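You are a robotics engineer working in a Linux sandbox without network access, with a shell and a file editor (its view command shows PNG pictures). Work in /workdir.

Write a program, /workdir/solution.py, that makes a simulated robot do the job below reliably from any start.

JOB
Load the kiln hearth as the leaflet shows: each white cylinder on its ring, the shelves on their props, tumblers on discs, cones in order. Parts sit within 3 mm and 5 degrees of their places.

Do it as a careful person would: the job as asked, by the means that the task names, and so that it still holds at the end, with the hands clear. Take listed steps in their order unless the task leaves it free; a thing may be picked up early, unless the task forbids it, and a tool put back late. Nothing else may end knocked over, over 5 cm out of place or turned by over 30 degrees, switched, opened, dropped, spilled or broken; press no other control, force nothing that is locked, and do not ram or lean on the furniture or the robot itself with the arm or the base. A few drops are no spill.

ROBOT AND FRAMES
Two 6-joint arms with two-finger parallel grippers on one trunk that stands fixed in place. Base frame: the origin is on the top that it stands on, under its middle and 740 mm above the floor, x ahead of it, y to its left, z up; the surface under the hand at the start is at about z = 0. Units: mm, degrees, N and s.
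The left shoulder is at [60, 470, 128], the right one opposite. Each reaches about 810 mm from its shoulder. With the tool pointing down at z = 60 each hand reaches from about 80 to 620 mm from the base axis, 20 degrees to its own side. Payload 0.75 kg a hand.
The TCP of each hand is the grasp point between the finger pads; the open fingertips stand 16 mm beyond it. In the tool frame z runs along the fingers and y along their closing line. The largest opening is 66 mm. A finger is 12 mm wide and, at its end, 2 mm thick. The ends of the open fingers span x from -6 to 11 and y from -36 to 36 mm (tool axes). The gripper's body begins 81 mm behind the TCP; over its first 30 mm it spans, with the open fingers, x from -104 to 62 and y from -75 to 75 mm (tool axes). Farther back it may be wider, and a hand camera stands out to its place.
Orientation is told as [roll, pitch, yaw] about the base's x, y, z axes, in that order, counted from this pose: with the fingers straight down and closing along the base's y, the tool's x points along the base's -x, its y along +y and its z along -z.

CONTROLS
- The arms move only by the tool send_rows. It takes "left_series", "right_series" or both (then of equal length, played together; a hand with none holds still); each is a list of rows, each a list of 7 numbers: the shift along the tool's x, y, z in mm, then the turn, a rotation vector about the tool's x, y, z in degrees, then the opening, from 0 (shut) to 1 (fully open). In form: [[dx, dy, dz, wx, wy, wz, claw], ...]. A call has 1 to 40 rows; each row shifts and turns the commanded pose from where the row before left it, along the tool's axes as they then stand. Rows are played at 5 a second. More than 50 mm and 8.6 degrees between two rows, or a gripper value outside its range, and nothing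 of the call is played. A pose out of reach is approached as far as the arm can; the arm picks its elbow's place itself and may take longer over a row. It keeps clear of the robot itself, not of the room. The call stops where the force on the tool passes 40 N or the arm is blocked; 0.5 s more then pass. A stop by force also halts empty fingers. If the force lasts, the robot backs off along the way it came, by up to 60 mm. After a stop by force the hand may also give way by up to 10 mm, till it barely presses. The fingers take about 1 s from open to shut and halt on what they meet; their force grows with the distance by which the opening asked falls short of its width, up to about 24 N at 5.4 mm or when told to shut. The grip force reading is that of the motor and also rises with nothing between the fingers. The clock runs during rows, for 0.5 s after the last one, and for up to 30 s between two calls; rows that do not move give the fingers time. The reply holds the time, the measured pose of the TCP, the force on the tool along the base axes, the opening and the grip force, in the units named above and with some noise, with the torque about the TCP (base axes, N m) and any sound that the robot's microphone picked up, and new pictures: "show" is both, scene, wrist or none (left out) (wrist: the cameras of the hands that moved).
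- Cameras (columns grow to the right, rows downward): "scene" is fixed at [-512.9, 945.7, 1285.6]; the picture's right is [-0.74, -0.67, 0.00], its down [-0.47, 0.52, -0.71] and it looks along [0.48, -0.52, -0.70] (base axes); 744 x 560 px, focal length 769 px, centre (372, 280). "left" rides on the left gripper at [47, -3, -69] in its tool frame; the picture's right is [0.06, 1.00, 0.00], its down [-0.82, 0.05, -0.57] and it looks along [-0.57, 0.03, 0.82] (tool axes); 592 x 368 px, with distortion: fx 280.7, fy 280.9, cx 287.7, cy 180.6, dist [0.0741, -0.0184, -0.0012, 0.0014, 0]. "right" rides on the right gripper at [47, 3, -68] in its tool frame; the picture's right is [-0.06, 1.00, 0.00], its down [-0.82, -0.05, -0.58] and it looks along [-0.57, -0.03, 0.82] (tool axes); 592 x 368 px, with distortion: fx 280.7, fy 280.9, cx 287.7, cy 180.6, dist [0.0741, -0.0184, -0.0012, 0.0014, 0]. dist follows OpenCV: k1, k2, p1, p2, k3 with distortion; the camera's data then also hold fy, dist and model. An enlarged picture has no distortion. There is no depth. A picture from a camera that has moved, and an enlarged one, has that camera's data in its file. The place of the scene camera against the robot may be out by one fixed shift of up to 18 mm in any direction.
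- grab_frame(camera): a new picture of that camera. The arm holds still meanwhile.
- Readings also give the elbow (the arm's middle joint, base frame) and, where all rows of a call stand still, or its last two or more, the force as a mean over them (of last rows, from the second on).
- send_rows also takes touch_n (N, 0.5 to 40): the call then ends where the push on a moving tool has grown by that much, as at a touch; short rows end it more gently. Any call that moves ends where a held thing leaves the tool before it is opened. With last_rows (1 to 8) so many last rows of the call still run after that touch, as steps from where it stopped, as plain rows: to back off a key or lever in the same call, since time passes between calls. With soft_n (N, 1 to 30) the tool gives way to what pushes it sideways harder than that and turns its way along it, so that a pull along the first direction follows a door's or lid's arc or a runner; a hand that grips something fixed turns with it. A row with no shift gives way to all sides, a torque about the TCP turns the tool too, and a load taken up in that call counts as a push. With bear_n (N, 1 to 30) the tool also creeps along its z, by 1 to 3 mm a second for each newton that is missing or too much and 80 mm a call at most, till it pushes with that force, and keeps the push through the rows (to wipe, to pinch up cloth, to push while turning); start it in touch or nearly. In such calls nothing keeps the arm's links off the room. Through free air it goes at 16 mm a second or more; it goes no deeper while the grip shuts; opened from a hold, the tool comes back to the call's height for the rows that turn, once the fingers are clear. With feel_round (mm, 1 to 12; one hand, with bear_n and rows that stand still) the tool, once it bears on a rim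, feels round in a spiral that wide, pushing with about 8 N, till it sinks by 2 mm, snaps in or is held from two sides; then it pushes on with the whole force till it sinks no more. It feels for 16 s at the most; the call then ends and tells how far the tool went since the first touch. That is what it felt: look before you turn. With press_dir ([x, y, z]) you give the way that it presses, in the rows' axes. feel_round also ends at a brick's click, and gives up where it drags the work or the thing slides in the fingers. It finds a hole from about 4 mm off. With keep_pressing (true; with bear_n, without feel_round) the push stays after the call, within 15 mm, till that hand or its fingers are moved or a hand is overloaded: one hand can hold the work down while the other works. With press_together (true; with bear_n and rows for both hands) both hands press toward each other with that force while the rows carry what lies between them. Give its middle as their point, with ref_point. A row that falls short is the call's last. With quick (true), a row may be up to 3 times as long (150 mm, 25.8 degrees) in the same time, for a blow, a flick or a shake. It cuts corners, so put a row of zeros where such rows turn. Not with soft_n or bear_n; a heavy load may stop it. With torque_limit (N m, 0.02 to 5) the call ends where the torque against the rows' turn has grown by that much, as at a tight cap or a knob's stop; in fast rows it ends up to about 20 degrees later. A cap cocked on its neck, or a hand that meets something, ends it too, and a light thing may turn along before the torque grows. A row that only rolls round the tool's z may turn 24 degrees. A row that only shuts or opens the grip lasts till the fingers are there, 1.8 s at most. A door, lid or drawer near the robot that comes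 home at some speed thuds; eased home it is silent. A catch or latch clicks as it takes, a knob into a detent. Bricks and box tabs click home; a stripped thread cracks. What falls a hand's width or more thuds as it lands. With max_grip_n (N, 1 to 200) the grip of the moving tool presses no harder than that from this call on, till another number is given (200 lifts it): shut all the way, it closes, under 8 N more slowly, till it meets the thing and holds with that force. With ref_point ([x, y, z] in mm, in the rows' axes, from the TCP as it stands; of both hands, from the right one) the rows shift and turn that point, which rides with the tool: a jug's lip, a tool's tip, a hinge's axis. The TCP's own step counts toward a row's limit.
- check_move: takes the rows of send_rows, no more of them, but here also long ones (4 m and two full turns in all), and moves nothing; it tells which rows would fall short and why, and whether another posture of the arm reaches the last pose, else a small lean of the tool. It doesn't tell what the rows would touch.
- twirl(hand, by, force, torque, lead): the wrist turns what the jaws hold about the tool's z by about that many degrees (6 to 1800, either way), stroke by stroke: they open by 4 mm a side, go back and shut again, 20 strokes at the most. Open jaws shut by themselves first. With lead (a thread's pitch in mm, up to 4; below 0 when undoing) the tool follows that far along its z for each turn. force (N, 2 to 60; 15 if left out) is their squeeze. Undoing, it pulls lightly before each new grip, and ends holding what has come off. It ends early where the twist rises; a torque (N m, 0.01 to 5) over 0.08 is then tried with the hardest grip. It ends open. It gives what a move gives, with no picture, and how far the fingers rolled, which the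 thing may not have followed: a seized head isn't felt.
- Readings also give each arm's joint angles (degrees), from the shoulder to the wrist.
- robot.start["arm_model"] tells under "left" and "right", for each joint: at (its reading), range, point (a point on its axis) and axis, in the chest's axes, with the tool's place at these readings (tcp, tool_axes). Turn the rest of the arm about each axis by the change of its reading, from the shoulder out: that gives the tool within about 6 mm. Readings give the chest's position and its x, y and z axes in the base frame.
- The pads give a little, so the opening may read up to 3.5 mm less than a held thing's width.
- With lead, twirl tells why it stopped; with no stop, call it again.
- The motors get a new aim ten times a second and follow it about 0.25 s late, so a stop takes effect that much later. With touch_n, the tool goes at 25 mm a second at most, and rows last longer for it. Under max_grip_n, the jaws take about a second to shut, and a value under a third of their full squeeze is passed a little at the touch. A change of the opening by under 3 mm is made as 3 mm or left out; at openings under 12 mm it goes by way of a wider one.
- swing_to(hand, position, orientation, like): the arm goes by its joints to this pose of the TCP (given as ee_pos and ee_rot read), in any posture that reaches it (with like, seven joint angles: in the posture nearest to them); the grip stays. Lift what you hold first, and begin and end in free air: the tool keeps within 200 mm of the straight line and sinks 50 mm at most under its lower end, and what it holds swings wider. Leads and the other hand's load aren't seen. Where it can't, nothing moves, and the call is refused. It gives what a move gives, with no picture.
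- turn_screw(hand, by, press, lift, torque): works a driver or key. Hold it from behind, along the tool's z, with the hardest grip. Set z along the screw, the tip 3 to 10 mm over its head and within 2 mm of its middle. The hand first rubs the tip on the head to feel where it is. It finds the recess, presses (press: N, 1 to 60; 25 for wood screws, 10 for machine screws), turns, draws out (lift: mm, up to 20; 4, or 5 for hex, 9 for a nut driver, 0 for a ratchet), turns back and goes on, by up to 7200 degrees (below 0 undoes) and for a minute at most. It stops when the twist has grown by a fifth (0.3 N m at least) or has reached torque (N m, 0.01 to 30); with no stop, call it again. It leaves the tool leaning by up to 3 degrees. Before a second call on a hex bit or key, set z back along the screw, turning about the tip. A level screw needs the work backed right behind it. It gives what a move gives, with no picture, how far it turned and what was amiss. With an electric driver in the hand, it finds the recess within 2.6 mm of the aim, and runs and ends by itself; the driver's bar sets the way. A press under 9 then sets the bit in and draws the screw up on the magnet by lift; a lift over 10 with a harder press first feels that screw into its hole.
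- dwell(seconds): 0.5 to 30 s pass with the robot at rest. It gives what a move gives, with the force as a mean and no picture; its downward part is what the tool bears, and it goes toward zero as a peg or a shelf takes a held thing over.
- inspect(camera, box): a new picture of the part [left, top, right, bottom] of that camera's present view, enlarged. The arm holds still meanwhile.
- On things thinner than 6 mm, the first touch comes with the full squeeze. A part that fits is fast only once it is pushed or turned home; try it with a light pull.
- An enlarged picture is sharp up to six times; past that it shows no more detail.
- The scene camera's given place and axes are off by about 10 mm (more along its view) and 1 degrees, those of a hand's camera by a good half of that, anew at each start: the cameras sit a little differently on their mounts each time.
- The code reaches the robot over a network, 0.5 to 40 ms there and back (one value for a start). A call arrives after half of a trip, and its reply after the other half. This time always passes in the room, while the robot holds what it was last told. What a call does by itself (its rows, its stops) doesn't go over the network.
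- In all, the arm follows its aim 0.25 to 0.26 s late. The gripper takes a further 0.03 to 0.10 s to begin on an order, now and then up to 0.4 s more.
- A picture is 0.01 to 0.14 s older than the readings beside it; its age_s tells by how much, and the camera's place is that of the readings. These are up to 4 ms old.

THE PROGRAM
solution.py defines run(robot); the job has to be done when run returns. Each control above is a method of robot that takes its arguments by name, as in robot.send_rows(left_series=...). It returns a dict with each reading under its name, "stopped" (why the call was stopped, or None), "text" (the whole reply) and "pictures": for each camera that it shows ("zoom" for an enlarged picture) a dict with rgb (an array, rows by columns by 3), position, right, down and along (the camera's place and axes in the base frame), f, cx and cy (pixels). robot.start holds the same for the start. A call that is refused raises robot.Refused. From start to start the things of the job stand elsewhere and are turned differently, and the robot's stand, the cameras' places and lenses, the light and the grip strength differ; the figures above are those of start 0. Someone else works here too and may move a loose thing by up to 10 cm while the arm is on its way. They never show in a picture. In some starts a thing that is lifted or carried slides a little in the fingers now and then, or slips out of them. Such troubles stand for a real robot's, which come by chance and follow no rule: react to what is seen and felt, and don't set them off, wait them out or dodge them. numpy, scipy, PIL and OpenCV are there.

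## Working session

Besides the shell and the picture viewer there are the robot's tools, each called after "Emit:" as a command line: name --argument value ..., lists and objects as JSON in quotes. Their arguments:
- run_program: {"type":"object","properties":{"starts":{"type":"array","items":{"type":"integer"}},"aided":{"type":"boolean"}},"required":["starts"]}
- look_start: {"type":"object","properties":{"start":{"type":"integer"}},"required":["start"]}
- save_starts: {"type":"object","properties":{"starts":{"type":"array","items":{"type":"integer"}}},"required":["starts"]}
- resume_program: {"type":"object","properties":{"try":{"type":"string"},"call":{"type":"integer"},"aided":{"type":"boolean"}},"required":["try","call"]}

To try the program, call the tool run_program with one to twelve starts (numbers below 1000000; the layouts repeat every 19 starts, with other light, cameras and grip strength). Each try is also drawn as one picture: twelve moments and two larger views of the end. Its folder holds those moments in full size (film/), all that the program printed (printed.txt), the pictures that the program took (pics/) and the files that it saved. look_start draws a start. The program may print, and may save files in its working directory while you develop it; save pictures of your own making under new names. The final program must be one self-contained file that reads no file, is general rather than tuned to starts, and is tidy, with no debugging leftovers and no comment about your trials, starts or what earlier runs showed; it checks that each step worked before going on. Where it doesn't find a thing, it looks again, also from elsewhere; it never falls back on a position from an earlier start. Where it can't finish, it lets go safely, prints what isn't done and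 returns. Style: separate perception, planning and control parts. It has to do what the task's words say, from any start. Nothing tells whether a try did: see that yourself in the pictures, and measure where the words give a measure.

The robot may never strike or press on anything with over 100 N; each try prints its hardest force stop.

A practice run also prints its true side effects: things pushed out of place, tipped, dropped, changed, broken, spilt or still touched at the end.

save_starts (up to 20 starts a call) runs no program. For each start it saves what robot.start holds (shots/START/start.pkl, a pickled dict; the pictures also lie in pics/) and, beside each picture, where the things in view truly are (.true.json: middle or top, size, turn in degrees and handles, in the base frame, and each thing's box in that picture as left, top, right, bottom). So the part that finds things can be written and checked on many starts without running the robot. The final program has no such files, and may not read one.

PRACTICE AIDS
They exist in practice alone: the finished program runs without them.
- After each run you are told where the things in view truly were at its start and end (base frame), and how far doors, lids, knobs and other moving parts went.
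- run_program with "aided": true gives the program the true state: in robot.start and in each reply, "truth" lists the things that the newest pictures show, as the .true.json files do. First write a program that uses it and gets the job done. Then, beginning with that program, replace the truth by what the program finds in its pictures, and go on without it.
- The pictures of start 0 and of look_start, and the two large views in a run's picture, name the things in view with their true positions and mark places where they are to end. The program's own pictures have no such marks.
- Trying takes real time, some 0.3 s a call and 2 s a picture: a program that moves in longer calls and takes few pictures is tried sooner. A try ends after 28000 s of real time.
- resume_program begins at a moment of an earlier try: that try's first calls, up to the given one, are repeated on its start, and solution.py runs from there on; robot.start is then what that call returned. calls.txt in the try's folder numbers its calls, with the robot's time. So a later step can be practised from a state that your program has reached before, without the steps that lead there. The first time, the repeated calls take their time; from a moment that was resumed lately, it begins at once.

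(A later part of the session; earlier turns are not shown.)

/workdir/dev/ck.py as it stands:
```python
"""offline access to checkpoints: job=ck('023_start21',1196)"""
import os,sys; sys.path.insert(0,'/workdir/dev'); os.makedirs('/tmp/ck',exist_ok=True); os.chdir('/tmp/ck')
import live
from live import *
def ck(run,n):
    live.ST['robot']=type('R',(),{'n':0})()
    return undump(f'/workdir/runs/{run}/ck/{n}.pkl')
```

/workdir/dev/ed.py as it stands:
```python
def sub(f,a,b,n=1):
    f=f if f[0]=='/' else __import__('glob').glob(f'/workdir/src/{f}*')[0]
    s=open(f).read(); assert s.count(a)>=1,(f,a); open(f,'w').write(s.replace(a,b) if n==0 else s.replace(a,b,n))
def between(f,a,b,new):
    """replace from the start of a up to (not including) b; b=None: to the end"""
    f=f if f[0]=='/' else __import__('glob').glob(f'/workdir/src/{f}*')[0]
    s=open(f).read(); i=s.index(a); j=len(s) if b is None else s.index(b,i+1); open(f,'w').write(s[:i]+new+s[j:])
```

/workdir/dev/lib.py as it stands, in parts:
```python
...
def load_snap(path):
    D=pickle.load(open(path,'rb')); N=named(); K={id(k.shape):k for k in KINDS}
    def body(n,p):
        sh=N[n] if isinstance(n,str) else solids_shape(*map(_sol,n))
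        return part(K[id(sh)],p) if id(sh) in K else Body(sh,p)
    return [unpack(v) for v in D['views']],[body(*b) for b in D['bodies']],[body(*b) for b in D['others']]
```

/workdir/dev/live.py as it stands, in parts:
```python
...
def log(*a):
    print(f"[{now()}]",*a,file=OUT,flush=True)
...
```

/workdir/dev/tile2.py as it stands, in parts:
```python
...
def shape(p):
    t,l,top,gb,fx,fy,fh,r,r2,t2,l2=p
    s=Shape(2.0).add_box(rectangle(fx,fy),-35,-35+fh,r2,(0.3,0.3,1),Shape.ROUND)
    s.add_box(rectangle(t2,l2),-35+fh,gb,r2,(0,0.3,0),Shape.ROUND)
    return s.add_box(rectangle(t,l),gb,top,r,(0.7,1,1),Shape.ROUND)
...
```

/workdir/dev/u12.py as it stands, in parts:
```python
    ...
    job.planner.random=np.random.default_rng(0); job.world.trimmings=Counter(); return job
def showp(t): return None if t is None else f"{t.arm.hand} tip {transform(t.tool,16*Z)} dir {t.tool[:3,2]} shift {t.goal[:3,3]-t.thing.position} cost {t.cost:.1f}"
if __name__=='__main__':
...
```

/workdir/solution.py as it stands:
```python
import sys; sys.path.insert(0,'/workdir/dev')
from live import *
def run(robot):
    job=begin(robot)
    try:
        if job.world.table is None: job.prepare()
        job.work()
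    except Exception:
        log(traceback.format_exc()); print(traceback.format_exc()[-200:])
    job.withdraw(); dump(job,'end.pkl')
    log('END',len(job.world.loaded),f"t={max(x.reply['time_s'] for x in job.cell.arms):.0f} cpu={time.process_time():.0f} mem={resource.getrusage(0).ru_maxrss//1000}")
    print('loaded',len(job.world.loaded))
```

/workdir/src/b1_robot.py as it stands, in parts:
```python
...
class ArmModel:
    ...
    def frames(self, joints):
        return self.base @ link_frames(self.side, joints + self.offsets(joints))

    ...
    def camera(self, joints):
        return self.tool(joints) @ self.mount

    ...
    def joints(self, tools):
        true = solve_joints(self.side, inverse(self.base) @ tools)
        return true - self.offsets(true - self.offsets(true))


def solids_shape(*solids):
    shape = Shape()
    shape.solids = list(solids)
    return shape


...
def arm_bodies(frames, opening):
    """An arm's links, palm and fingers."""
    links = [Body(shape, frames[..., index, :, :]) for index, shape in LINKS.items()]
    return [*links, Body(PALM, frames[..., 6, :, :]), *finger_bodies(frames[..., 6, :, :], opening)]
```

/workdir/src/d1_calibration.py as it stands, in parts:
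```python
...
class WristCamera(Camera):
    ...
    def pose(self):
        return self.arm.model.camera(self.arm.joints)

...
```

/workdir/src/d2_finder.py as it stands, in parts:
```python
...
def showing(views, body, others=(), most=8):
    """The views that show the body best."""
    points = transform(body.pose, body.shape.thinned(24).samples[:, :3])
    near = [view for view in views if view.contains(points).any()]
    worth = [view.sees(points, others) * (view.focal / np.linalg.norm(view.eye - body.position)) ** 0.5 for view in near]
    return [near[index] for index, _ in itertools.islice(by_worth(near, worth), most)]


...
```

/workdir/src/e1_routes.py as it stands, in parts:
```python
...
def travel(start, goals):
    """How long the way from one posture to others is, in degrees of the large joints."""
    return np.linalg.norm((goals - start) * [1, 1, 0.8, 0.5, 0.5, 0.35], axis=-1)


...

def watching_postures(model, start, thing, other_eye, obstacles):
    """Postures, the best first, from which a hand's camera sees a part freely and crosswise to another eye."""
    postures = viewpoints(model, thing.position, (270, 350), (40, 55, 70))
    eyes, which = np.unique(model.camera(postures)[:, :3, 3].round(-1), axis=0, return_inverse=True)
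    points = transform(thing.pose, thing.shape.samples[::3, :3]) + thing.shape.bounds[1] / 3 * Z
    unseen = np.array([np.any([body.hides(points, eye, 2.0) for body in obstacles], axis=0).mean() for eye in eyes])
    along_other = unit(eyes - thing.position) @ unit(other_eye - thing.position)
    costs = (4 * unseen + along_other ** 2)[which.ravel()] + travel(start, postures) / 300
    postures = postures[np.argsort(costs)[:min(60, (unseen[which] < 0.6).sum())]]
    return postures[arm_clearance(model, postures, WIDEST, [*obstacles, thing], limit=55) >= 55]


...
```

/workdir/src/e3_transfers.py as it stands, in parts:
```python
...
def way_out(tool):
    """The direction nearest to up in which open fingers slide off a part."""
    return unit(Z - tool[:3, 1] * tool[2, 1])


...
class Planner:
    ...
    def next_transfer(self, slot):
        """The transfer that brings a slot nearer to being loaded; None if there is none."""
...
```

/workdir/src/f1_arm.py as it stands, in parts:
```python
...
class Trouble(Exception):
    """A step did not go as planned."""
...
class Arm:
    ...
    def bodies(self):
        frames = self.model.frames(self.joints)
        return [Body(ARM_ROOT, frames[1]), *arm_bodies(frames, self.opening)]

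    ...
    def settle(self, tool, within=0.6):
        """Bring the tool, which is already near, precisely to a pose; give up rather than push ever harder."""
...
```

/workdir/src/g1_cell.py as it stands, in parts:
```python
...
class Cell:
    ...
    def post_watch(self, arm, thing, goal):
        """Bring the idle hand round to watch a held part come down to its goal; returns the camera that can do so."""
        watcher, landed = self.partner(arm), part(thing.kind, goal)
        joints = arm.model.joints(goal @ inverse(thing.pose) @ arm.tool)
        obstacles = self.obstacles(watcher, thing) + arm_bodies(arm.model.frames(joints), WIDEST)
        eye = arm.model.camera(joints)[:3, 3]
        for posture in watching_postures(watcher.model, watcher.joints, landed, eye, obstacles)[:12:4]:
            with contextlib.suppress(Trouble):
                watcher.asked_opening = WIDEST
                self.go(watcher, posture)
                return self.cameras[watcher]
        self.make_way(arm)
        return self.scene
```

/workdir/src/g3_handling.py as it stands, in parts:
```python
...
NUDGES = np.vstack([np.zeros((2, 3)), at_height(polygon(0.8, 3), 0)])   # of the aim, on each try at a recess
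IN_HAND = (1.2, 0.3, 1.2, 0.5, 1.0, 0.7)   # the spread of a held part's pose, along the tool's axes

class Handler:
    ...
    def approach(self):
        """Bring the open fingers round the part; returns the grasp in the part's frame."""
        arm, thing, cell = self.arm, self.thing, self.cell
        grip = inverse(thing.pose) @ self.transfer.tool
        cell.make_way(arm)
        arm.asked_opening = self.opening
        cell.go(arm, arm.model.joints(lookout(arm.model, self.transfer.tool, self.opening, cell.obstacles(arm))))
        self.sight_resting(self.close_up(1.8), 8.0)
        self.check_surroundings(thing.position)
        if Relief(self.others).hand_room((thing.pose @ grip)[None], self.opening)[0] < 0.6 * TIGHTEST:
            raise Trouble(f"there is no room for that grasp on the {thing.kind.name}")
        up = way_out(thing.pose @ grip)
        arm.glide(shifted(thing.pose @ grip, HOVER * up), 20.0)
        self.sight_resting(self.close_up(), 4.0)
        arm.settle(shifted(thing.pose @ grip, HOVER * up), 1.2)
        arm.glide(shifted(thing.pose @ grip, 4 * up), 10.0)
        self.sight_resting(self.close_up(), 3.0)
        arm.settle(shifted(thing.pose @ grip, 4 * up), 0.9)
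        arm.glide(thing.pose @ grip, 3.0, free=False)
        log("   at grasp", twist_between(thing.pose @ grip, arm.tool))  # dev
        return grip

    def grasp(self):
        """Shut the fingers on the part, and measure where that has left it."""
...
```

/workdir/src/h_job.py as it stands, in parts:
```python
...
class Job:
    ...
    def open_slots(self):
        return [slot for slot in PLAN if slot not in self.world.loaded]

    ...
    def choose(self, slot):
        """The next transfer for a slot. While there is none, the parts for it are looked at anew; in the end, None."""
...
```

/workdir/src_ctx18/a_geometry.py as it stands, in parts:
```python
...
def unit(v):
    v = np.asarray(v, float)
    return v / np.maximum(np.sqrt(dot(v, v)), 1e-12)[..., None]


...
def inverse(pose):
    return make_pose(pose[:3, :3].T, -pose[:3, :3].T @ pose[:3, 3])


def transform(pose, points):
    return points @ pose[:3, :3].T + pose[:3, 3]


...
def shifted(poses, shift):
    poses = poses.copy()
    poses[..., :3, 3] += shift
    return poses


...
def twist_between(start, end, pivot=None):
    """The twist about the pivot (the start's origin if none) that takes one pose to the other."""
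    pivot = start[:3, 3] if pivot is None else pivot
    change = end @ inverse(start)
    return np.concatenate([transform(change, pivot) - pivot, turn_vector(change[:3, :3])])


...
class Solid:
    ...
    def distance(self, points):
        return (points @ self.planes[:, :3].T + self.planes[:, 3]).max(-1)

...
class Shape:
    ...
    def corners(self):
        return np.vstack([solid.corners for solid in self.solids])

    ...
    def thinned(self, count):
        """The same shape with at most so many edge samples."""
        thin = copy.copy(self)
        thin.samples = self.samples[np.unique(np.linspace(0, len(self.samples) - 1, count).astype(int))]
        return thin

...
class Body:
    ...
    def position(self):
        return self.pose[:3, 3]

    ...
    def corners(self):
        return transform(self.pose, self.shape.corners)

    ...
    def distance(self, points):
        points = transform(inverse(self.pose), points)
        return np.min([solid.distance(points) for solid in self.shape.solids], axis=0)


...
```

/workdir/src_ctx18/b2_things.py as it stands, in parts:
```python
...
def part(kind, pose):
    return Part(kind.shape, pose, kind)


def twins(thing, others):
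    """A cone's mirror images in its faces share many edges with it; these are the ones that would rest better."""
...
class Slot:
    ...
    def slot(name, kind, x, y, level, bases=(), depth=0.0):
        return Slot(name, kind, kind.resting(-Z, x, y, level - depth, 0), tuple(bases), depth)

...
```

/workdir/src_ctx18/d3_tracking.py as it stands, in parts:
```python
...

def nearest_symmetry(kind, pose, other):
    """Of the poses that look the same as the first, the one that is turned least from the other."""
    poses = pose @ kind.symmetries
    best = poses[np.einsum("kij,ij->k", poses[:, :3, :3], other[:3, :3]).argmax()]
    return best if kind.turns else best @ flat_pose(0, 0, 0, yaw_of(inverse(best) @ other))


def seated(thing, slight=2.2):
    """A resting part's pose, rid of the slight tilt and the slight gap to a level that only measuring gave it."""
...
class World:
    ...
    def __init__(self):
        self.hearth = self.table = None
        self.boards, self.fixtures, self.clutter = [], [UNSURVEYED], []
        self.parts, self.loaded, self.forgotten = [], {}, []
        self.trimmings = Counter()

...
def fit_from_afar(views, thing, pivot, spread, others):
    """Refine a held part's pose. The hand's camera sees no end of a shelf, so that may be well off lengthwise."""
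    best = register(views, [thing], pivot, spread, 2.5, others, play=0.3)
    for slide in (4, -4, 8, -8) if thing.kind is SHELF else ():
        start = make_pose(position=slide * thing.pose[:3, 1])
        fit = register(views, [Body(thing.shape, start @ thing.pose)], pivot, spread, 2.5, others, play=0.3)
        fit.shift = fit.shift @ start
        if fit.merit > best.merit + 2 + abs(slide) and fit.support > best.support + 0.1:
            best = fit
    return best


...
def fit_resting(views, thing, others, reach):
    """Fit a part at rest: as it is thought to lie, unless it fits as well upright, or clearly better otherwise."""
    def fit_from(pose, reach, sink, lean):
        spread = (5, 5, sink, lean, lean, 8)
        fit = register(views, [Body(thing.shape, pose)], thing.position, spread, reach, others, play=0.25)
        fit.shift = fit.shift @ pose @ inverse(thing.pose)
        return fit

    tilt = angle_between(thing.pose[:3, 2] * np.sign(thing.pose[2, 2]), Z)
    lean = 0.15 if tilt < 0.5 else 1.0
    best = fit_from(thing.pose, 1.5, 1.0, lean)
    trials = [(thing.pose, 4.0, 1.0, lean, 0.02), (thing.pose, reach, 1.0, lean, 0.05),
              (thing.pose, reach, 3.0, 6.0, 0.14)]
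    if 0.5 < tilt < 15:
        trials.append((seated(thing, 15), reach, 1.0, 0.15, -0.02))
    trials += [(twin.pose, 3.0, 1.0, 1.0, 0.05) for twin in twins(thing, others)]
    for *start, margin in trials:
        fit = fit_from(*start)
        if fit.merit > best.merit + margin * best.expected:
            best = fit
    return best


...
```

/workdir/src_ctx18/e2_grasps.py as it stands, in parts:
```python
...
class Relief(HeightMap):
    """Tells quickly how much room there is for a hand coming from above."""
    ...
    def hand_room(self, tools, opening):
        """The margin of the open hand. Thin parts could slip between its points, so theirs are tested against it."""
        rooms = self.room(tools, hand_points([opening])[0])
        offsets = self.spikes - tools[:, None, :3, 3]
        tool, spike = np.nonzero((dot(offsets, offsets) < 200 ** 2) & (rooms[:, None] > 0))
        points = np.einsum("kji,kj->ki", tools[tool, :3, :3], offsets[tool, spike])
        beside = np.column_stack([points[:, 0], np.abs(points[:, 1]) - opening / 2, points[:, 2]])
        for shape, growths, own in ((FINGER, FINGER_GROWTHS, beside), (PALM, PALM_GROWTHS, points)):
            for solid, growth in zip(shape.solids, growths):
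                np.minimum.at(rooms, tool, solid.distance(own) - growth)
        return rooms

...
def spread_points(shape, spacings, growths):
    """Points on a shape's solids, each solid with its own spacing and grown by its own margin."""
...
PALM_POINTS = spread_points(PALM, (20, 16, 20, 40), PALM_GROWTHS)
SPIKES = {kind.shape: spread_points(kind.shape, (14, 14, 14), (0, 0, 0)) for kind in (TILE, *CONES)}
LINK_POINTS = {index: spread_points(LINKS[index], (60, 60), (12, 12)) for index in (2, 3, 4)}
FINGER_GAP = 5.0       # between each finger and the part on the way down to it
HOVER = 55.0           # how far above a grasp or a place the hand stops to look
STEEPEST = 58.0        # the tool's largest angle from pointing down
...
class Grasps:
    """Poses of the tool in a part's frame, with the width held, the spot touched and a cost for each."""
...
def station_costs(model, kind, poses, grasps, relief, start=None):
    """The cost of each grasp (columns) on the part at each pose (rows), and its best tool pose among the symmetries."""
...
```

```bash
cd /workdir/dev; sed -n '/^\[1023\] CHECK/,/^\[1044\]/p' ../runs/062_start395/log.txt | cut -c1-170; cat > y5.py <<'EOF'
from ck import *
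job=ck('062_start395',1023); w=job.world; P=job.planner
t=job.choose(PLAN[-1]); print(t.tool, t.cost)
arm=t.arm
for h in (0,10,20,55):
    tool=shifted(t.tool,h*way_out(t.tool)); j=arm.model.joints(tool)
    for b in arm_bodies(arm.model.frames(j),float(t.grasp.openings)):
        for i,s in enumerate(b.shape.solids):
            pts=transform(b.pose,s.surface)
            g={ (getattr(o,'kind',None) and o.kind.name) or ('leaflet' if o.shape is LEAFLET else 'x'):o.distance(pts).min() for o in w.bodies(t.thing) if o.distance(pts).min()<25}
            if g: print(h,'PALM' if b.shape is PALM else 'finger' if b.shape in (FINGER,OTHER_FINGER) else 'link',i,{k:round(v,1) for k,v in g.items()})
print(j)
EOF
python y5.py; cd ..; ls runs/062_start395/snap | grep -E "^10(2[3-9]|3)" | tr '\n' ' '; grep -n "" runs/062_start395/calls.txt | sed -n 1028,1040p | cut -c1-250
```

```text
[1023] CHECKPOINT t=1348 cpu=194 mem=273
[1023] purple cone: purple cone at [488.85 -95.1   30.  ] by right tilt 30 skew 0 cost 5.7 final True to [296.29  49.18 160.9 ]
[1025]    sight [ 0.92 -0.32  0.09 -0.05 -0.06 -5.3 ] sup 0.86 ev 67
[1027]    sight [-0.39 -0.07  0.22 -0.03 -0.03 -1.17] sup 0.92 ev 60
[1029]    settled after 2 [ 0.62 -0.07  1.56  0.19 -0.27 -0.35]
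[1031]    sight [ 0.65  0.26 -0.45 -0.05 -0.05  0.23] sup 0.84 ev 72
[1034]    settled after 3 [ 2.5   0.57  6.01  0.9  -0.45 -0.49]
[1035]    at grasp [ 2.99  1.9   9.71  1.45 -0.64 -0.82]
[1036]    gap 7.7 of 9.8 [ 3.2   1.96 10.17  1.31 -0.88 -0.78]
[1037]    closed [-0.22 -0.56 -0.45  2.83  0.02  2.72] sup 0.83 ev 69
[1039]    held steady 0.84/70 moved 0.86/72 [ 0.4  -0.03 -0.64  0.38 -0.83  0.4 ] 
[1041]    held steady 0.85/71 moved 0.90/76 [ 0.44 -0.1  -0.62  0.67 -0.78  0.92] 
[1043]    held steady 0.85/71 moved 0.90/76 [ 0.47 -0.04 -0.65  0.29 -0.73  0.51] 
[1044]    witness left
[[ -0.64  -0.67   0.37 487.58]
 [ -0.58   0.74   0.34 -98.46]
 [ -0.5    0.    -0.87  44.54]
 [  0.     0.     0.     1.  ]] 5.696318135496542
0 PALM 0 {'shelf': np.float64(0.6), 'prop': np.float64(4.7)}
0 finger 1 {'x': np.float64(18.8)}
0 finger 2 {'shelf': np.float64(24.0)}
0 finger 0 {'x': np.float64(23.1)}
10 PALM 0 {'shelf': np.float64(0.5), 'prop': np.float64(9.4)}
10 finger 1 {'x': np.float64(18.8)}
10 finger 2 {'shelf': np.float64(24.0)}
20 PALM 0 {'shelf': np.float64(8.0), 'prop': np.float64(13.0)}
20 finger 1 {'x': np.float64(23.6)}
20 finger 2 {'shelf': np.float64(24.0)}
[41.7  25.78 83.99 -2.02 39.59 -1.95]
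1025_sight.pkl 1025_sight0.jpg 1027_sight.pkl 1027_sight0.jpg 1031_sight.pkl 1031_sight0.jpg 1037_closed.pkl 1037_closed0.jpg 1039_held.pkl 1039_held0.jpg 1028:1028 1357.9 s send_rows
1029:1029 1359.2 s send_rows
1030:1030 1361.8 s send_rows
1031:1031 1361.8 s inspect
1032:1032 1363.4 s send_rows
1033:1033 1364.9 s send_rows
1034:1034 1366.4 s send_rows
1035:1035 1368.6 s send_rows
1036:1036 1369.9 s send_rows
1037:1037 1369.9 s inspect
1038:1038 1372.7 s send_rows
1039:1039 1372.7 s inspect
1040:1040 1378.8 s send_rows
```

```bash
cd /workdir/dev; cat > y6.py <<'EOF'
import glob,re,numpy as np
rows=[]
for d in sorted(glob.glob('/workdir/runs/0[56][0-9]_*')):
    try: L=open(d+'/log.txt').read().split('\n')
    except: continue
    name=''
    for i,l in enumerate(L):
        if ' by left' in l or ' by right' in l: name=re.sub(r' at \[.*?\] by',' by',l)[:70]
        if 'at grasp' in l and 'settled' in L[i-1]:
            v=lambda s:np.array(re.findall(r'\[([^\[\]]*)\]',s)[-1].split(),float)
            a,b=v(L[i-1]),v(l); rows.append((np.linalg.norm(a[:3]),np.linalg.norm(b[:3]),a[2],b[2],d.split('/')[-1],name,L[i+1][:40]))
A=np.array([r[:4] for r in rows]); print(len(A),np.percentile(A,[50,90,99,99.7],axis=0).round(1))
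for r in sorted(rows,key=lambda r:-max(r[0],r[1]-1))[:28]: print(np.round(r[:4],1),*r[4:])
EOF
python y6.py
```

```text
913 [[ 0.8  1.  -0.1 -0.2]
 [ 1.2  1.9  0.7  0.9]
 [ 1.8  3.4  1.3  2.1]
 [ 3.3  4.4  2.1  3.1]]
[ 6.5 10.3  6.   9.7] 062_start395 [1023] purple cone: purple cone by right tilt 30 skew 0 cost 5.7 final [1036]    gap 7.7 of 9.8 [ 3.2   1.96 10
[ 4.2  1.4 -3.7 -0.6] 062_start1053 [1196] purple cone: purple cone by right tilt 20 skew 0 cost 4.5 final [1209]    gap 9.4 of 9.8 [-1.3   0.14 -0
[ 1.5  5.2 -1.4 -3. ] 062_start395 [162] wide cylinder: wide cylinder by right tilt 20 skew 0 cost 2.8 fi [176]    gap 55.0 of 56.0 [-3.57  1.4  -
[ 4.1  2.6  3.6 -1.7] 056_start395 [1344] purple cone: purple cone by right tilt 20 skew 0 cost 7.2 final [1358]    gap 9.8 of 9.8 [-0.95 -1.37 -1
[0.5 4.7 0.  4.6] 056_start397 [301] front right prop: prop by right tilt 20 skew 0 cost 2.8 final Tr [315]    gap 25.5 of 26.0 [ 0.    0.67  
[ 0.9  4.2  0.9 -4.2] 056_start383 [730] plaque: plaque by right tilt 10 skew 0 cost 1.7 final True to [3 [742]    gap 29.5 of 29.7 [-0.75 -0.15 -
[ 0.9  4.2  0.2 -3.7] 055_start371 [750] plaque: plaque by left tilt 20 skew 0 cost 4.4 final True to [31 [765]    gap 29.5 of 29.7 [ 0.15  1.77 -
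[ 3.1  1.9 -2.8  1.8] 062_start1055 [1000] plaque: plaque by left tilt 20 skew 0 cost 4.4 final True to [3 [1017]    gap 29.4 of 29.7 [-0.1  -0.59 
[ 1.4  3.7 -1.1 -1.6] 052_start345 [553] right disc: disc by right tilt 10 skew 0 cost 4.6 final True to  [568]    gap 50.2 of 51.9 [-2.86 -1.63 -
[2.6 1.2 2.6 0.2] 055_start374 [279] rear right prop: prop by right tilt 30 skew 0 cost 3.5 final Tru [294]    gap 25.5 of 26.0 [-0.35  0.94  
[ 1.   3.5  0.1 -2.5] 062_start366 [956] blue tumbler: blue tumbler by right tilt 20 skew 0 cost 2.2 fina [969]    gap 40.2 of 42.0 [ 0.08 -2.07 -
[ 0.3  3.5 -0.1  3. ] 052_start342 [1196] purple cone: purple cone by right tilt 40 skew 0 cost 5.7 final [1206]    gap 9.1 of 9.8 [ 1.54  0.81  2
[ 2.5  1.5  1.9 -0.7] 062_start385 [597] medium cylinder: medium cylinder by right tilt 20 skew 0 cost 2. [610]    gap 43.8 of 46.0 [ 0.07 -0.04 -
[ 0.6  3.4  0.1 -3.2] 056_start392 [487] left disc: disc by right tilt 31 skew 0 cost 6.8 final True to [ [502]    gap 50.5 of 51.9 [-1.03 -0.17 -
[ 1.2  3.4 -1.2  2.3] 052_start333 [684] plaque: pink cone by right tilt 0 skew 0 cost 1.4 final False to [695]    gap 9.1 of 9.8 [ 1.06  1.85  2.
[ 1.4  3.3 -1.3  3.3] 055_start374 [325] front right prop: prop by right tilt 50 skew 0 cost 10.6 final T [339]    gap 25.5 of 26.0 [-0.24  0.48  
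[ 0.8  3.3  0.4 -0.6] 062_start318 [1210] pink cone: pink cone by right tilt 30 skew 0 cost 3.7 final Tru [1223]    gap 9.2 of 9.8 [-2.22 -1.11 -0
[ 2.1  1.4 -1.1  1.4] 051_start324 [202] medium cylinder: medium cylinder by right tilt 10 skew 0 cost 1. [221]    gap 43.7 of 46.0 [-1.12  0.1   
[ 0.9  3.1  0.7 -1.6] 056_start383 [767] tile: tile by right tilt 0 skew 0 cost 1.1 final True to [ 322.6 [780]    gap 6.5 of 7.0 [-2.43 -0.75 -1.
[ 1.   3.   0.6 -1.7] 056_start395 [880] front shelf: shelf by left tilt 0 skew 0 cost 1.2 final True to  [893]    gap 57.5 of 58.0 [-1.52  1.84 -
[ 0.7  3.  -0.3 -2. ] 062_start366 [1069] plaque: plaque by left tilt 10 skew 0 cost 1.6 final True to [3 [1080]    gap 29.4 of 29.7 [-1.86  2.   
[ 1.8  2.9 -1.7  2.8] 054_start355 [2258] wide cylinder: yellow cone by left tilt 30 skew 0 cost 16.5 fin [2277]    gap 58.7 of 60.0 [ 0.26 -0.53 
[ 0.5  2.9 -0.2 -2.2] 062_start395 [672] green tumbler: green tumbler by right tilt 40 skew 0 cost 5.4 fi [684]    gap 40.6 of 42.0 [ 2.1   0.87 -
[ 0.1  2.9 -0.  -0.8] 056_start383 [644] blue tumbler: blue tumbler by right tilt 10 skew 0 cost 1.3 fina [659]    gap 40.5 of 42.0 [-2.22  0.65 -
[ 1.1  2.9 -0.8 -1.8] 062_start366 [1026] plaque: plaque by right tilt 20 skew 0 cost 3.3 final True to [ [1039]    gap 29.4 of 29.7 [-1.59 -1.5  
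[ 1.8  1.5 -1.7  1. ] 055_start376 [560] right disc: disc by right tilt 30 skew 0 cost 6.6 final True to  [576]    gap 50.2 of 51.9 [ 1.68  0.47  
[ 1.8  1.5 -1.2  1. ] 054_start355 [2152] yellow cone: shelf by right tilt 15 skew 0 cost 7.7 final False [2168]    gap 57.5 of 58.0 [-1.02  0.47 
[ 0.8  2.8  0.8 -2.1] 051_start328 [752] green tumbler: green tumbler by right tilt 40 skew 0 cost 4.8 fi [766]    gap 40.0 of 42.0 [-0.63  0.33 -
```

```bash
cd /workdir/dev; cat > y7.py <<'EOF'
"""exact palm clearance of chosen transfers: y7.py tag k/n"""
from ck import *
tag=sys.argv[1]; k,n=map(int,sys.argv[2].split('/'))
runs=[l.strip() for l in open('/workdir/dev/y7.txt')][k::n]
FINE=np.vstack([spread_points(solids_shape(s),(3,),(0,)) for s in PALM.solids])
def dense(s,step=4):
    a,b=s.corners.min(0),s.corners.max(0); g=np.array(list(itertools.product(*[np.linspace(x,y,int((y-x)/step)+2) for x,y in zip(a,b)])))
    return g[((g==a)|(g==b)).any(1)]
FINE=np.vstack([dense(s) for s in PALM.solids])
def gap(tool,others):
    best=(99,'')
    for h in (0,8,16,28,40,55):
        P=transform(shifted(tool,h*way_out(tool)),FINE)
        for o in others:
            if isinstance(o,Part) and np.linalg.norm(o.position-tool[:3,3])>330: continue
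            if not isinstance(o,Part) and o.shape not in (LEAFLET,HEARTH): continue
            d=o.distance(P).min()
            if d<best[0]: best=(d,o.kind.name if isinstance(o,Part) else 'leaflet' if o.shape is LEAFLET else 'hearth')
    return best
out=open(f'/workdir/dev/y7_{tag}.out','a')
for r in runs:
    for c in sorted(int(os.path.basename(p)[:-4]) for p in glob.glob(f'/workdir/runs/{r}/ck/*.pkl')):
        job=ck(r,c); w=job.world; slot=job.open_slots[0]; t0=time.process_time()
        vars(job.planner).setdefault('random',np.random.default_rng(0)); vars(w).setdefault('trimmings',Counter())
        t=job.planner.next_transfer(slot); dt=time.process_time()-t0
        if t is None: print(r,c,slot.name.replace(' ','_'),'inf',0,99,'-',99,'-',f'{dt:.1f}',file=out,flush=True); continue
        oth=w.bodies(t.thing); a=gap(t.tool,oth)
        grip=inverse(t.thing.pose)@t.tool; rel=Relief(oth)
        G1=Grasps(grip[None],np.array([float(t.grasp.widths)]),transform(grip,PADS)[None],np.zeros(1))
        cs,tl=station_costs(t.arm.model,t.thing.kind,t.goal[None],G1,rel); b=gap(tl[0,0],oth) if cs.min()<np.inf else (99,'-')
        print(r,c,slot.name.replace(' ','_'),f'{t.cost:.1f}',int(t.final),f'{a[0]:.1f}',a[1].replace(' ','_'),f'{b[0]:.1f}',b[1].replace(' ','_'),f'{dt:.1f}',file=out,flush=True)
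EOF
python - <<'EOF'
import glob,re,os
seen={}
for d in sorted(glob.glob('/workdir/runs/0[56]*_start*')):
    s=int(d.split('start')[1]); n=len(glob.glob(d+'/ck/*.pkl'))
    if 17<=n<=34 and 'RESUME' not in open(d+'/log.txt').read()[:300]: seen[s%19]=os.path.basename(d)
print(sorted(seen)); open('/workdir/dev/y7.txt','w').write('\n'.join(seen.values())+'\n')
EOF
rm -f y7_old.out; (python y7.py old 0/2 & python y7.py old 1/2; wait); wc -l y7_old.out; awk '$6<6 || $8<6' y7_old.out
```

```text
[0, 1, 3, 5, 7, 8, 10, 12, 13, 14, 15, 16, 17, 18]
336 y7_old.out
056_start397 951 purple_cone 41.6 0 99.0  99.0  2.4
056_start397 977 purple_cone 23.6 0 99.0  99.0  0.9
062_start395 1023 purple_cone 5.7 1 -0.8 shelf 14.4 tile 0.1
052_start349 1060 purple_cone 23.3 0 99.0  99.0  0.9
056_start383 693 plaque 17.7 1 3.6 shelf 99.0 - 0.1
```

```bash
cd /workdir/dev; python - <<'EOF'
from ed import *
sub('e2','''for kind in (TILE, *CONES)}
''','''for kind in (TILE, *CONES)}
SPIKES |= {kind.shape: np.vstack([kind.shape.corners, kind.shape.thinned(count).samples[:, :3]])
           for kind, count in ((SHELF, 36), (PROP, 12), (PLAQUE, 12))}
''')
sub('e2','''Thin parts could slip between its points, so theirs are tested against it."""''','''Tips and corners could slip between its points, so they are tested too."""''')
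# blocked approach
sub('g3','''        arm.settle(shifted(thing.pose @ grip, 4 * up), 0.9)
''','''        arm.settle(shifted(thing.pose @ grip, 4 * up), 0.9)
        if (arm.tool - thing.pose @ grip)[:3, 3] @ up > 4 + HELD_UP:
            raise Trouble(f"something holds the hand up on its way to the {thing.kind.name}")
''')
sub('g3','''IN_HAND = (''','''HELD_UP = 4.5                              # by so much more than friction explains, an arm has met something
IN_HAND = (''')
# shelves lengthwise
sub('d3','''    trials += [(twin.pose, 3.0, 1.0, 1.0, 0.05) for twin in twins(thing, others)]
''','''    trials += [(twin.pose, 3.0, 1.0, 1.0, 0.05) for twin in twins(thing, others)]
    if thing.kind is SHELF:   # the upper edge of its end is easily taken for the lower one, or for a prop's
        trials += [(shifted(thing.pose, slide * thing.pose[:3, 1]), 1.5, 1.0, lean, 0.04) for slide in SHELF_SLIDES]
''')
sub('d3','''    for slide in (4, -4, 8, -8) if thing.kind is SHELF else ():''','''    for slide in SHELF_SLIDES if thing.kind is SHELF else ():''')
sub('d3','''

def nearest_symmetry(''','''SHELF_SLIDES = (2.5, -2.5, 5, -5, 7.5, -7.5, 10, -10)


def nearest_symmetry(''')
# witness crosswise to what the holder can't see
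sub('e1','''def watching_postures(model, start, thing, other_eye, obstacles):
    """Postures, the best first, from which a hand's camera sees a part freely and crosswise to another eye."""''','''def watching_postures(model, start, thing, direction, obstacles):
    """Postures, the best first, from which a hand's camera sees a part freely and crosswise to a direction."""''')
sub('e1','''    along_other = unit(eyes - thing.position) @ unit(other_eye - thing.position)
    costs = (4 * unseen + along_other ** 2)[which.ravel()] + travel(start, postures) / 300''','''    costs = (4 * unseen + (unit(eyes - thing.position) @ direction) ** 2)[which.ravel()] + travel(start, postures) / 300''')
sub('g1','''        eye = arm.model.camera(joints)[:3, 3]
        for posture in watching_postures(watcher.model, watcher.joints, landed, eye, obstacles)[:12:4]:''','''        unsure = 2 * goal[:3, 1] if thing.kind is SHELF else unit(arm.model.camera(joints)[:3, 3] - landed.position)
        for posture in watching_postures(watcher.model, watcher.joints, landed, unsure, obstacles)[:12:4]:''')
EOF
sed -n 1,14p ../src/d3_tracking.py
rm -f y7_new.out; (python y7.py new 0/2 & python y7.py new 1/2; wait); python - <<'EOF'
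A={tuple(l.split()[:2]):l.split() for l in open('y7_old.out')}; B={tuple(l.split()[:2]):l.split() for l in open('y7_new.out')}
print(sum(float(a[-1]) for a in A.values()),sum(float(a[-1]) for a in B.values()))
for k in A:
    if abs(float(A[k][3])-float(B[k][3]))>1 or A[k][4]!=B[k][4]: print(*A[k],'=>',*B[k][3:])
EOF
```

```text
# ======================================================================================================
# Perception: what is known of the table, and keeping it up to date
# ======================================================================================================

UNSURVEYED = Body(solids_shape(block((-100, -900, 0), (900, 900, 110)), block((500, -350, 0), (900, 350, 330)),
                               block((660, -900, 0), (900, 900, 1200)), block((-600, -900, 0), (900, -582, 1200))),
                  np.eye(4))
SHELF_SLIDES = (2.5, -2.5, 5, -5, 7.5, -7.5, 10, -10)


def nearest_symmetry(kind, pose, other):
    """Of the poses that look the same as the first, the one that is turned least from the other."""
126.7 175.8
062_start395 1023 purple_cone 5.7 1 -0.8 shelf 14.4 tile 0.1 => 9.1 1 18.4 shelf 32.5 blue_tumbler 0.7
056_start383 693 plaque 17.7 1 3.6 shelf 99.0 - 0.1 => 29.3 0 9.7 shelf 21.8 hearth 0.6
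```

```bash
cd /workdir/dev; cat > y8.py <<'EOF'
from lib import *
import os,lib
for pat in sys.argv[1:]:
 for d in sorted(glob.glob(f'/workdir/runs/{pat}')):
  out=[]
  for p in sorted(glob.glob(f'{d}/snap/*_review.pkl')+glob.glob(f'{d}/snap/*_sight.pkl')):
    try: V,B,O=load_snap(p)
    except Exception: continue
    row=[]
    for th in sorted([b for b in B if isinstance(b,Part) and b.kind is SHELF],key=lambda b:-b.position[0]):
        oth=[b for b in B+O if b is not th]; th=part(SHELF,seated(th)); W=showing(V,th,oth); r=[]
        for sl in ((),(2.5,-2.5,5,-5,7.5,-7.5,10,-10)):
            lib.SHELF_SLIDES=sl; f=fit_resting(W,th,oth,6.0); r.append((twist_between(th.pose,f.shift@th.pose)[1],f.support,f.expected))
        if abs(r[0][0]-r[1][0])>1: row.append(f'z{th.position[2]:.0f} {r[0][0]:.1f}({r[0][1]:.2f})>{r[1][0]:.1f}({r[1][1]:.2f}/{r[1][2]:.0f})')
    if row: out.append(os.path.basename(p)[:6]+' '+' '.join(row))
  print(d.split('runs/')[1],' | '.join(out),flush=True)
EOF
python y8.py '056*' > /tmp/a.txt & python y8.py '062*' > /tmp/b.txt; wait; cat /tmp/a.txt /tmp/b.txt | cut -c1-600
```

```text
056_start380 
056_start381 
056_start382 
056_start383 
056_start385 
056_start390 
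056_start392 
056_start393 0508_s z22 -0.0(0.87)>2.5(0.89/53)
056_start394 
056_start395 0558_s z32 0.2(0.46)>-2.1(0.60/97) | 0575_s z31 0.6(0.40)>11.5(0.48/189)
056_start396 
056_start397 
062_start1042 
062_start1053 0465_s z121 -0.0(0.61)>2.8(0.66/298) | 0650_s z121 -0.1(0.80)>2.4(0.84/69) | 0717_s z121 -0.0(0.66)>4.8(0.70/301)
062_start1055 
062_start1098 0544_s z121 0.0(0.59)>1.5(0.63/287)
062_start318 0682_s z121 0.0(0.82)>5.0(0.87/68)
062_start366 0649_s z121 -0.0(0.70)>1.3(0.77/281)
062_start385 0924_s z121 -0.0(0.66)>3.5(0.70/285)
062_start395 0479_s z121 -0.0(0.61)>4.4(0.66/289) | 1084_r z121 -0.0(0.52)>5.5(0.73/285) | 1096_r z121 0.2(0.51)>5.3(0.75/286) | 1364_r z121 0.2(0.42)>5.7(0.67/373) | 1376_r z121 -0.2(0.45)>5.8(0.66/322)
```

```bash
cd /workdir/dev; python - <<'EOF'
from ed import *
sub('d3','''        trials += [(shifted(thing.pose, slide * thing.pose[:3, 1]), 1.5, 1.0, lean, 0.04) for slide in SHELF_SLIDES]
''','''        margin = 0.02 + 6 / (best.expected + 1)
        trials += [(shifted(thing.pose, slide * thing.pose[:3, 1]), 1.5, 1.0, lean, margin) for slide in SHELF_SLIDES]
''')
EOF
python y8.py '056_start39[35]' '062_start1053' > /tmp/a.txt & python y8.py '062_start3*' > /tmp/b.txt; wait; cat /tmp/a.txt /tmp/b.txt | cut -c1-600; cd ..; grep -v "settled\|near\|held\|drift\|afar" runs/062_start385/log.txt | sed -n 1,75p | cut -c1-170
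```

```text
056_start393 
056_start395 0558_s z32 0.2(0.46)>-2.1(0.60/97) | 0575_s z31 0.6(0.40)>11.5(0.48/189)
062_start1053 0465_s z121 -0.0(0.61)>2.8(0.66/298) | 0717_s z121 -0.0(0.66)>4.8(0.70/301)
062_start318 
062_start366 0649_s z121 -0.0(0.70)>1.3(0.77/281)
062_start385 0924_s z121 -0.0(0.66)>3.5(0.70/285)
062_start395 0479_s z121 -0.0(0.61)>4.4(0.66/289) | 1084_r z121 -0.0(0.52)>5.5(0.73/285) | 1096_r z121 0.2(0.51)>5.3(0.75/286) | 1364_r z121 0.2(0.42)>5.7(0.67/373) | 1376_r z121 -0.2(0.45)>5.8(0.66/322)
[5] coarse hearth [338.87   7.71   7.84] -2.3640460920639277 0.5541350365270238
[26] left sightings 10 [0.06 0.86 0.27 0.17 0.17 0.13 0.48 0.21 0.15 0.06]
[47] right sightings 10 [0.49 0.51 0.31 0.28 0.2  0.24 0.21 0.22 0.17 0.12]
[49] coarse hearth [337.58   9.82   8.64] -2.3560388015893317 0.5706813631613609
[50] hearth in scene moved [-0.02  0.02 -0.47  0.   -0.02  0.01]
[121] fixtures [358.01 323.61] -0.2 0.50; [ 356.76 -265.6 ] -0.1 0.63; [515.39  28.29] -0.3 0.72; [331.76  29.55] -0.2 0.59; hearth [352.12  25.57   0.  ]
[121]   found shelf [369.95 324.15  22.12] tilt 0 sup 0.74 col 0.70
[121]   found shelf [460.29 323.68  21.93] tilt 1 sup 0.78 col 0.71
[121]   found tile [ 460.81 -176.07   43.92] tilt 0 sup 0.79 col 0.93
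[121]   found green tumbler [ 563.51 -251.51   26.49] tilt 0 sup 0.82 col 0.87
[121]   found blue tumbler [ 378.63 -262.67   35.2 ] tilt 0 sup 0.84 col 0.79
[121]   found disc [ 284.89 -216.3    12.41] tilt 1 sup 0.81 col 0.87
[121]   found pink cone [ 454.69 -283.9    40.05] tilt 0 sup 0.67 col 0.68
[121]   found disc [ 438.97 -352.54   12.44] tilt 2 sup 0.73 col 0.92
[121]   found prop [197.34 535.79  36.9 ] tilt 0 sup 0.85 col 0.96
[121]   found wide cylinder [ 386.91 -154.65   33.27] tilt 0 sup 0.89 col 0.92
[121]   found prop [270.23 419.28  45.96] tilt 0 sup 0.79 col 0.96
[121]   found prop [295.67 224.41  46.23] tilt 0 sup 0.69 col 0.94
[121]   found medium cylinder [ 635.45 -260.64   26.99] tilt 0 sup 0.94 col 0.95
[121]   found plaque [  92.8  -194.33    6.75] tilt 1 sup 0.69 col 0.98
[121]   found purple cone [ 157.42 -364.46    2.72] tilt 93 sup 0.70 col 0.82
[121]   found narrow cylinder [ 159.27 -167.55   17.26] tilt 90 sup 0.82 col 0.83
[121]   found prop [166.   242.8   13.07] tilt 90 sup 0.77 col 0.95
[303]   found yellow cone [ 400.25 -193.87   55.54] tilt 36 sup 0.48 col 0.74
[303] CHECKPOINT t=329 cpu=251 mem=302
[303] narrow cylinder: narrow cylinder at [ 159.27 -167.55   18.12] by right tilt 10 skew 0 cost 18.4 final False to [ 160. -260.   18.]
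[305]    sight [-0.08 -0.34 -0.77 -0.   -0.05 -0.35] sup 0.65 ev 50
[309]    sight [-0.15  0.09  0.01  0.01  0.28  0.04] sup 0.64 ev 55
[311]    sight [ 0.08 -0.11  0.24  0.01  0.29 -0.02] sup 0.61 ev 61
[312]    at grasp [ 0.17 -0.13  0.45 -0.03 -0.14 -0.06]
[313]    gap 34.2 of 36.0 [ 0.09  0.17  0.54 -0.03 -0.24 -0.16]
[314]    closed [ 0.22  0.01 -0.05  0.01  0.03  0.04] sup 0.63 ev 62
[325]    lowered [ 0.23 -0.58  2.74] [-0.28  0.53  0.27  0.15  0.1   0.03] [1.8 7.5 0. ]
[326]    at goal [-0.36  0.59  0.21  0.18  0.11 -0.01]
[329]    sight [-0.    1.61 -0.55 -0.01  0.01 -0.01] sup 0.67 ev 58
[329] CHECKPOINT t=392 cpu=257 mem=302
[329] narrow cylinder: narrow cylinder at [ 160.   -258.39   18.01] by right tilt 40 skew 0 cost 9.3 final True to [310.47  66.98  76.  ]
[331]    sight [-0.37 -0.66 -0.1  -0.16  0.09 -0.03] sup 0.77 ev 68
[335]    sight [ 0.11 -0.25 -0.2  -0.37  0.21  0.04] sup 0.72 ev 64
[337]    sight [-0.35  0.2  -0.14 -0.2   0.12 -0.15] sup 0.62 ev 55
[339]    at grasp [-0.13 -1.92  0.1  -0.17 -0.09  0.14]
[340]    gap 34.0 of 36.0 [-0.13 -1.72  0.2  -0.17 -0.1   0.14]
[341]    closed [ 0.01 -0.11 -0.44  0.1   0.16 -0.12] sup 0.60 ev 53
[346]    witness left
[356]    lowered [-0.06 -0.02  2.38] [-0.43  0.5   0.82  0.05 -0.06  0.23] [-3.1 -3.9 -0.5]
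[359]    at goal [-0.53  0.25  0.84  0.14 -0.01  0.19]
[364]    sight [-0.6   0.41  0.09  0.02 -0.01 -0.41] sup 0.69 ev 122
[365] RESULT narrow cylinder 0.7 mm 0.0 deg
[365] CHECKPOINT t=432 cpu=260 mem=302
[365] wide cylinder: yellow cone at [ 400.25 -193.87   55.54] by right tilt 8 skew 0 cost 4.7 final False to [ 280. -220.   47.]
[367]    sight [ 1.16  0.53 -0.03 -0.11  0.11 -2.29] sup 0.21 ev 15
[367] TROUBLE the yellow cone is not where it should be
[368] LOST the yellow cone is not where it should be
[387]   found yellow cone [ 444.66 -274.53   23.82] tilt 24 sup 0.57 col 0.40
[561]   check narrow cylinder 0.25 sup 0.66/201
[561] CHECKPOINT t=655 cpu=350 mem=302
[561] wide cylinder: wide cylinder at [ 386.91 -154.65   33.  ] by right tilt 20 skew 0 cost 2.1 final True to [395.09  24.15  70.  ]
[563]    sight [-0.06  0.1  -0.2  -0.19 -0.01  0.01] sup 0.84 ev 106
[567]    sight [-0.18 -0.08  0.   -0.17 -0.05 -0.01] sup 0.79 ev 100
[569]    sight [-0.01  0.07 -0.05 -0.09 -0.02  0.01] sup 0.73 ev 91
[571]    at grasp [ 0.42  1.31 -0.58  0.06  0.29 -0.28]
[572]    gap 55.0 of 56.0 [ 0.91  1.53 -0.59  0.14  0.12 -0.35]
[573]    closed [ 0.01 -0.5   0.16 -0.07 -0.35 -0.02] sup 0.70 ev 88
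[578]    witness left
[588]    lowered [-0.17  0.09  2.8 ] [-0.32 -0.49  0.01 -0.12 -0.02 -0.03] [-6.5 -7.3 -1.4]
[591]    at goal [-0.2  -0.54  0.13 -0.12 -0.06  0.01]
[596]    sight [-0.04 -0.55  0.11 -0.09 -0.07 -0.62] sup 0.66 ev 166
[597] RESULT wide cylinder 0.6 mm 0.0 deg
[597] CHECKPOINT t=694 cpu=352 mem=302
[597] medium cylinder: medium cylinder at [ 635.45 -260.64   27.  ] by right tilt 20 skew 0 cost 2.4 final True to [308.01  -6.98  73.  ]
[599]    sight [-0.66  0.37 -0.6  -0.08 -0.   -0.  ] sup 0.77 ev 75
[603]    sight [-0.15  0.02  0.43 -0.06  0.01 -0.01] sup 0.75 ev 76
[606]    sight [-0.11  0.07 -0.21 -0.06 -0.01 -0.02] sup 0.68 ev 70
[609]    at grasp [-1.12 -0.71 -0.71 -0.14  0.34 -0.  ]
[610]    gap 43.8 of 46.0 [ 0.07 -0.04 -0.36  0.16 -0.08  0.08]
```

```bash
cd /workdir && ls && ls runs | tail -15 && wc -l src/*.py && python dev/build.py && awk 'length>120 {print FILENAME": "FNR": "length}' src/*.py
```

```text
data
data_bak
dev
layouts.txt
more.txt
pics
resume.txt
runs
shots
solution.py
solution_v032.py
solution_v054.py
solution_v056.py
src
src_ctx10
src_ctx11
src_ctx12
src_ctx13
src_ctx14
src_ctx15
src_ctx16
src_ctx17
src_ctx17b
src_ctx18
src_ctx6
src_ctx8
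src_ctx9
start0
056_start390
056_start392
056_start393
056_start394
056_start395
056_start396
056_start397
062_start1042
062_start1053
062_start1055
062_start1098
062_start318
062_start366
062_start385
062_start395
   375 src/a_geometry.py
   167 src/b1_robot.py
   255 src/b2_things.py
   315 src/c_vision.py
   179 src/d1_calibration.py
   413 src/d2_finder.py
   264 src/d3_tracking.py
   136 src/e1_routes.py
   217 src/e2_grasps.py
   276 src/e3_transfers.py
   157 src/f1_arm.py
    62 src/g1_cell.py
   205 src/g2_survey.py
   321 src/g3_handling.py
   147 src/h_job.py
  3489 total
3454 lines
long lines 1
src/d2_finder.py: 66: 121
src/d3_tracking.py: 181: 220
src/d3_tracking.py: 241: 154
src/d3_tracking.py: 259: 165
src/g2_survey.py: 46: 186
src/g2_survey.py: 121: 174
src/g2_survey.py: 134: 143
src/g3_handling.py: 50: 159
src/g3_handling.py: 98: 235
src/g3_handling.py: 159: 265
src/g3_handling.py: 165: 134
src/h_job.py: 101: 260
src/h_job.py: 107: 183
```

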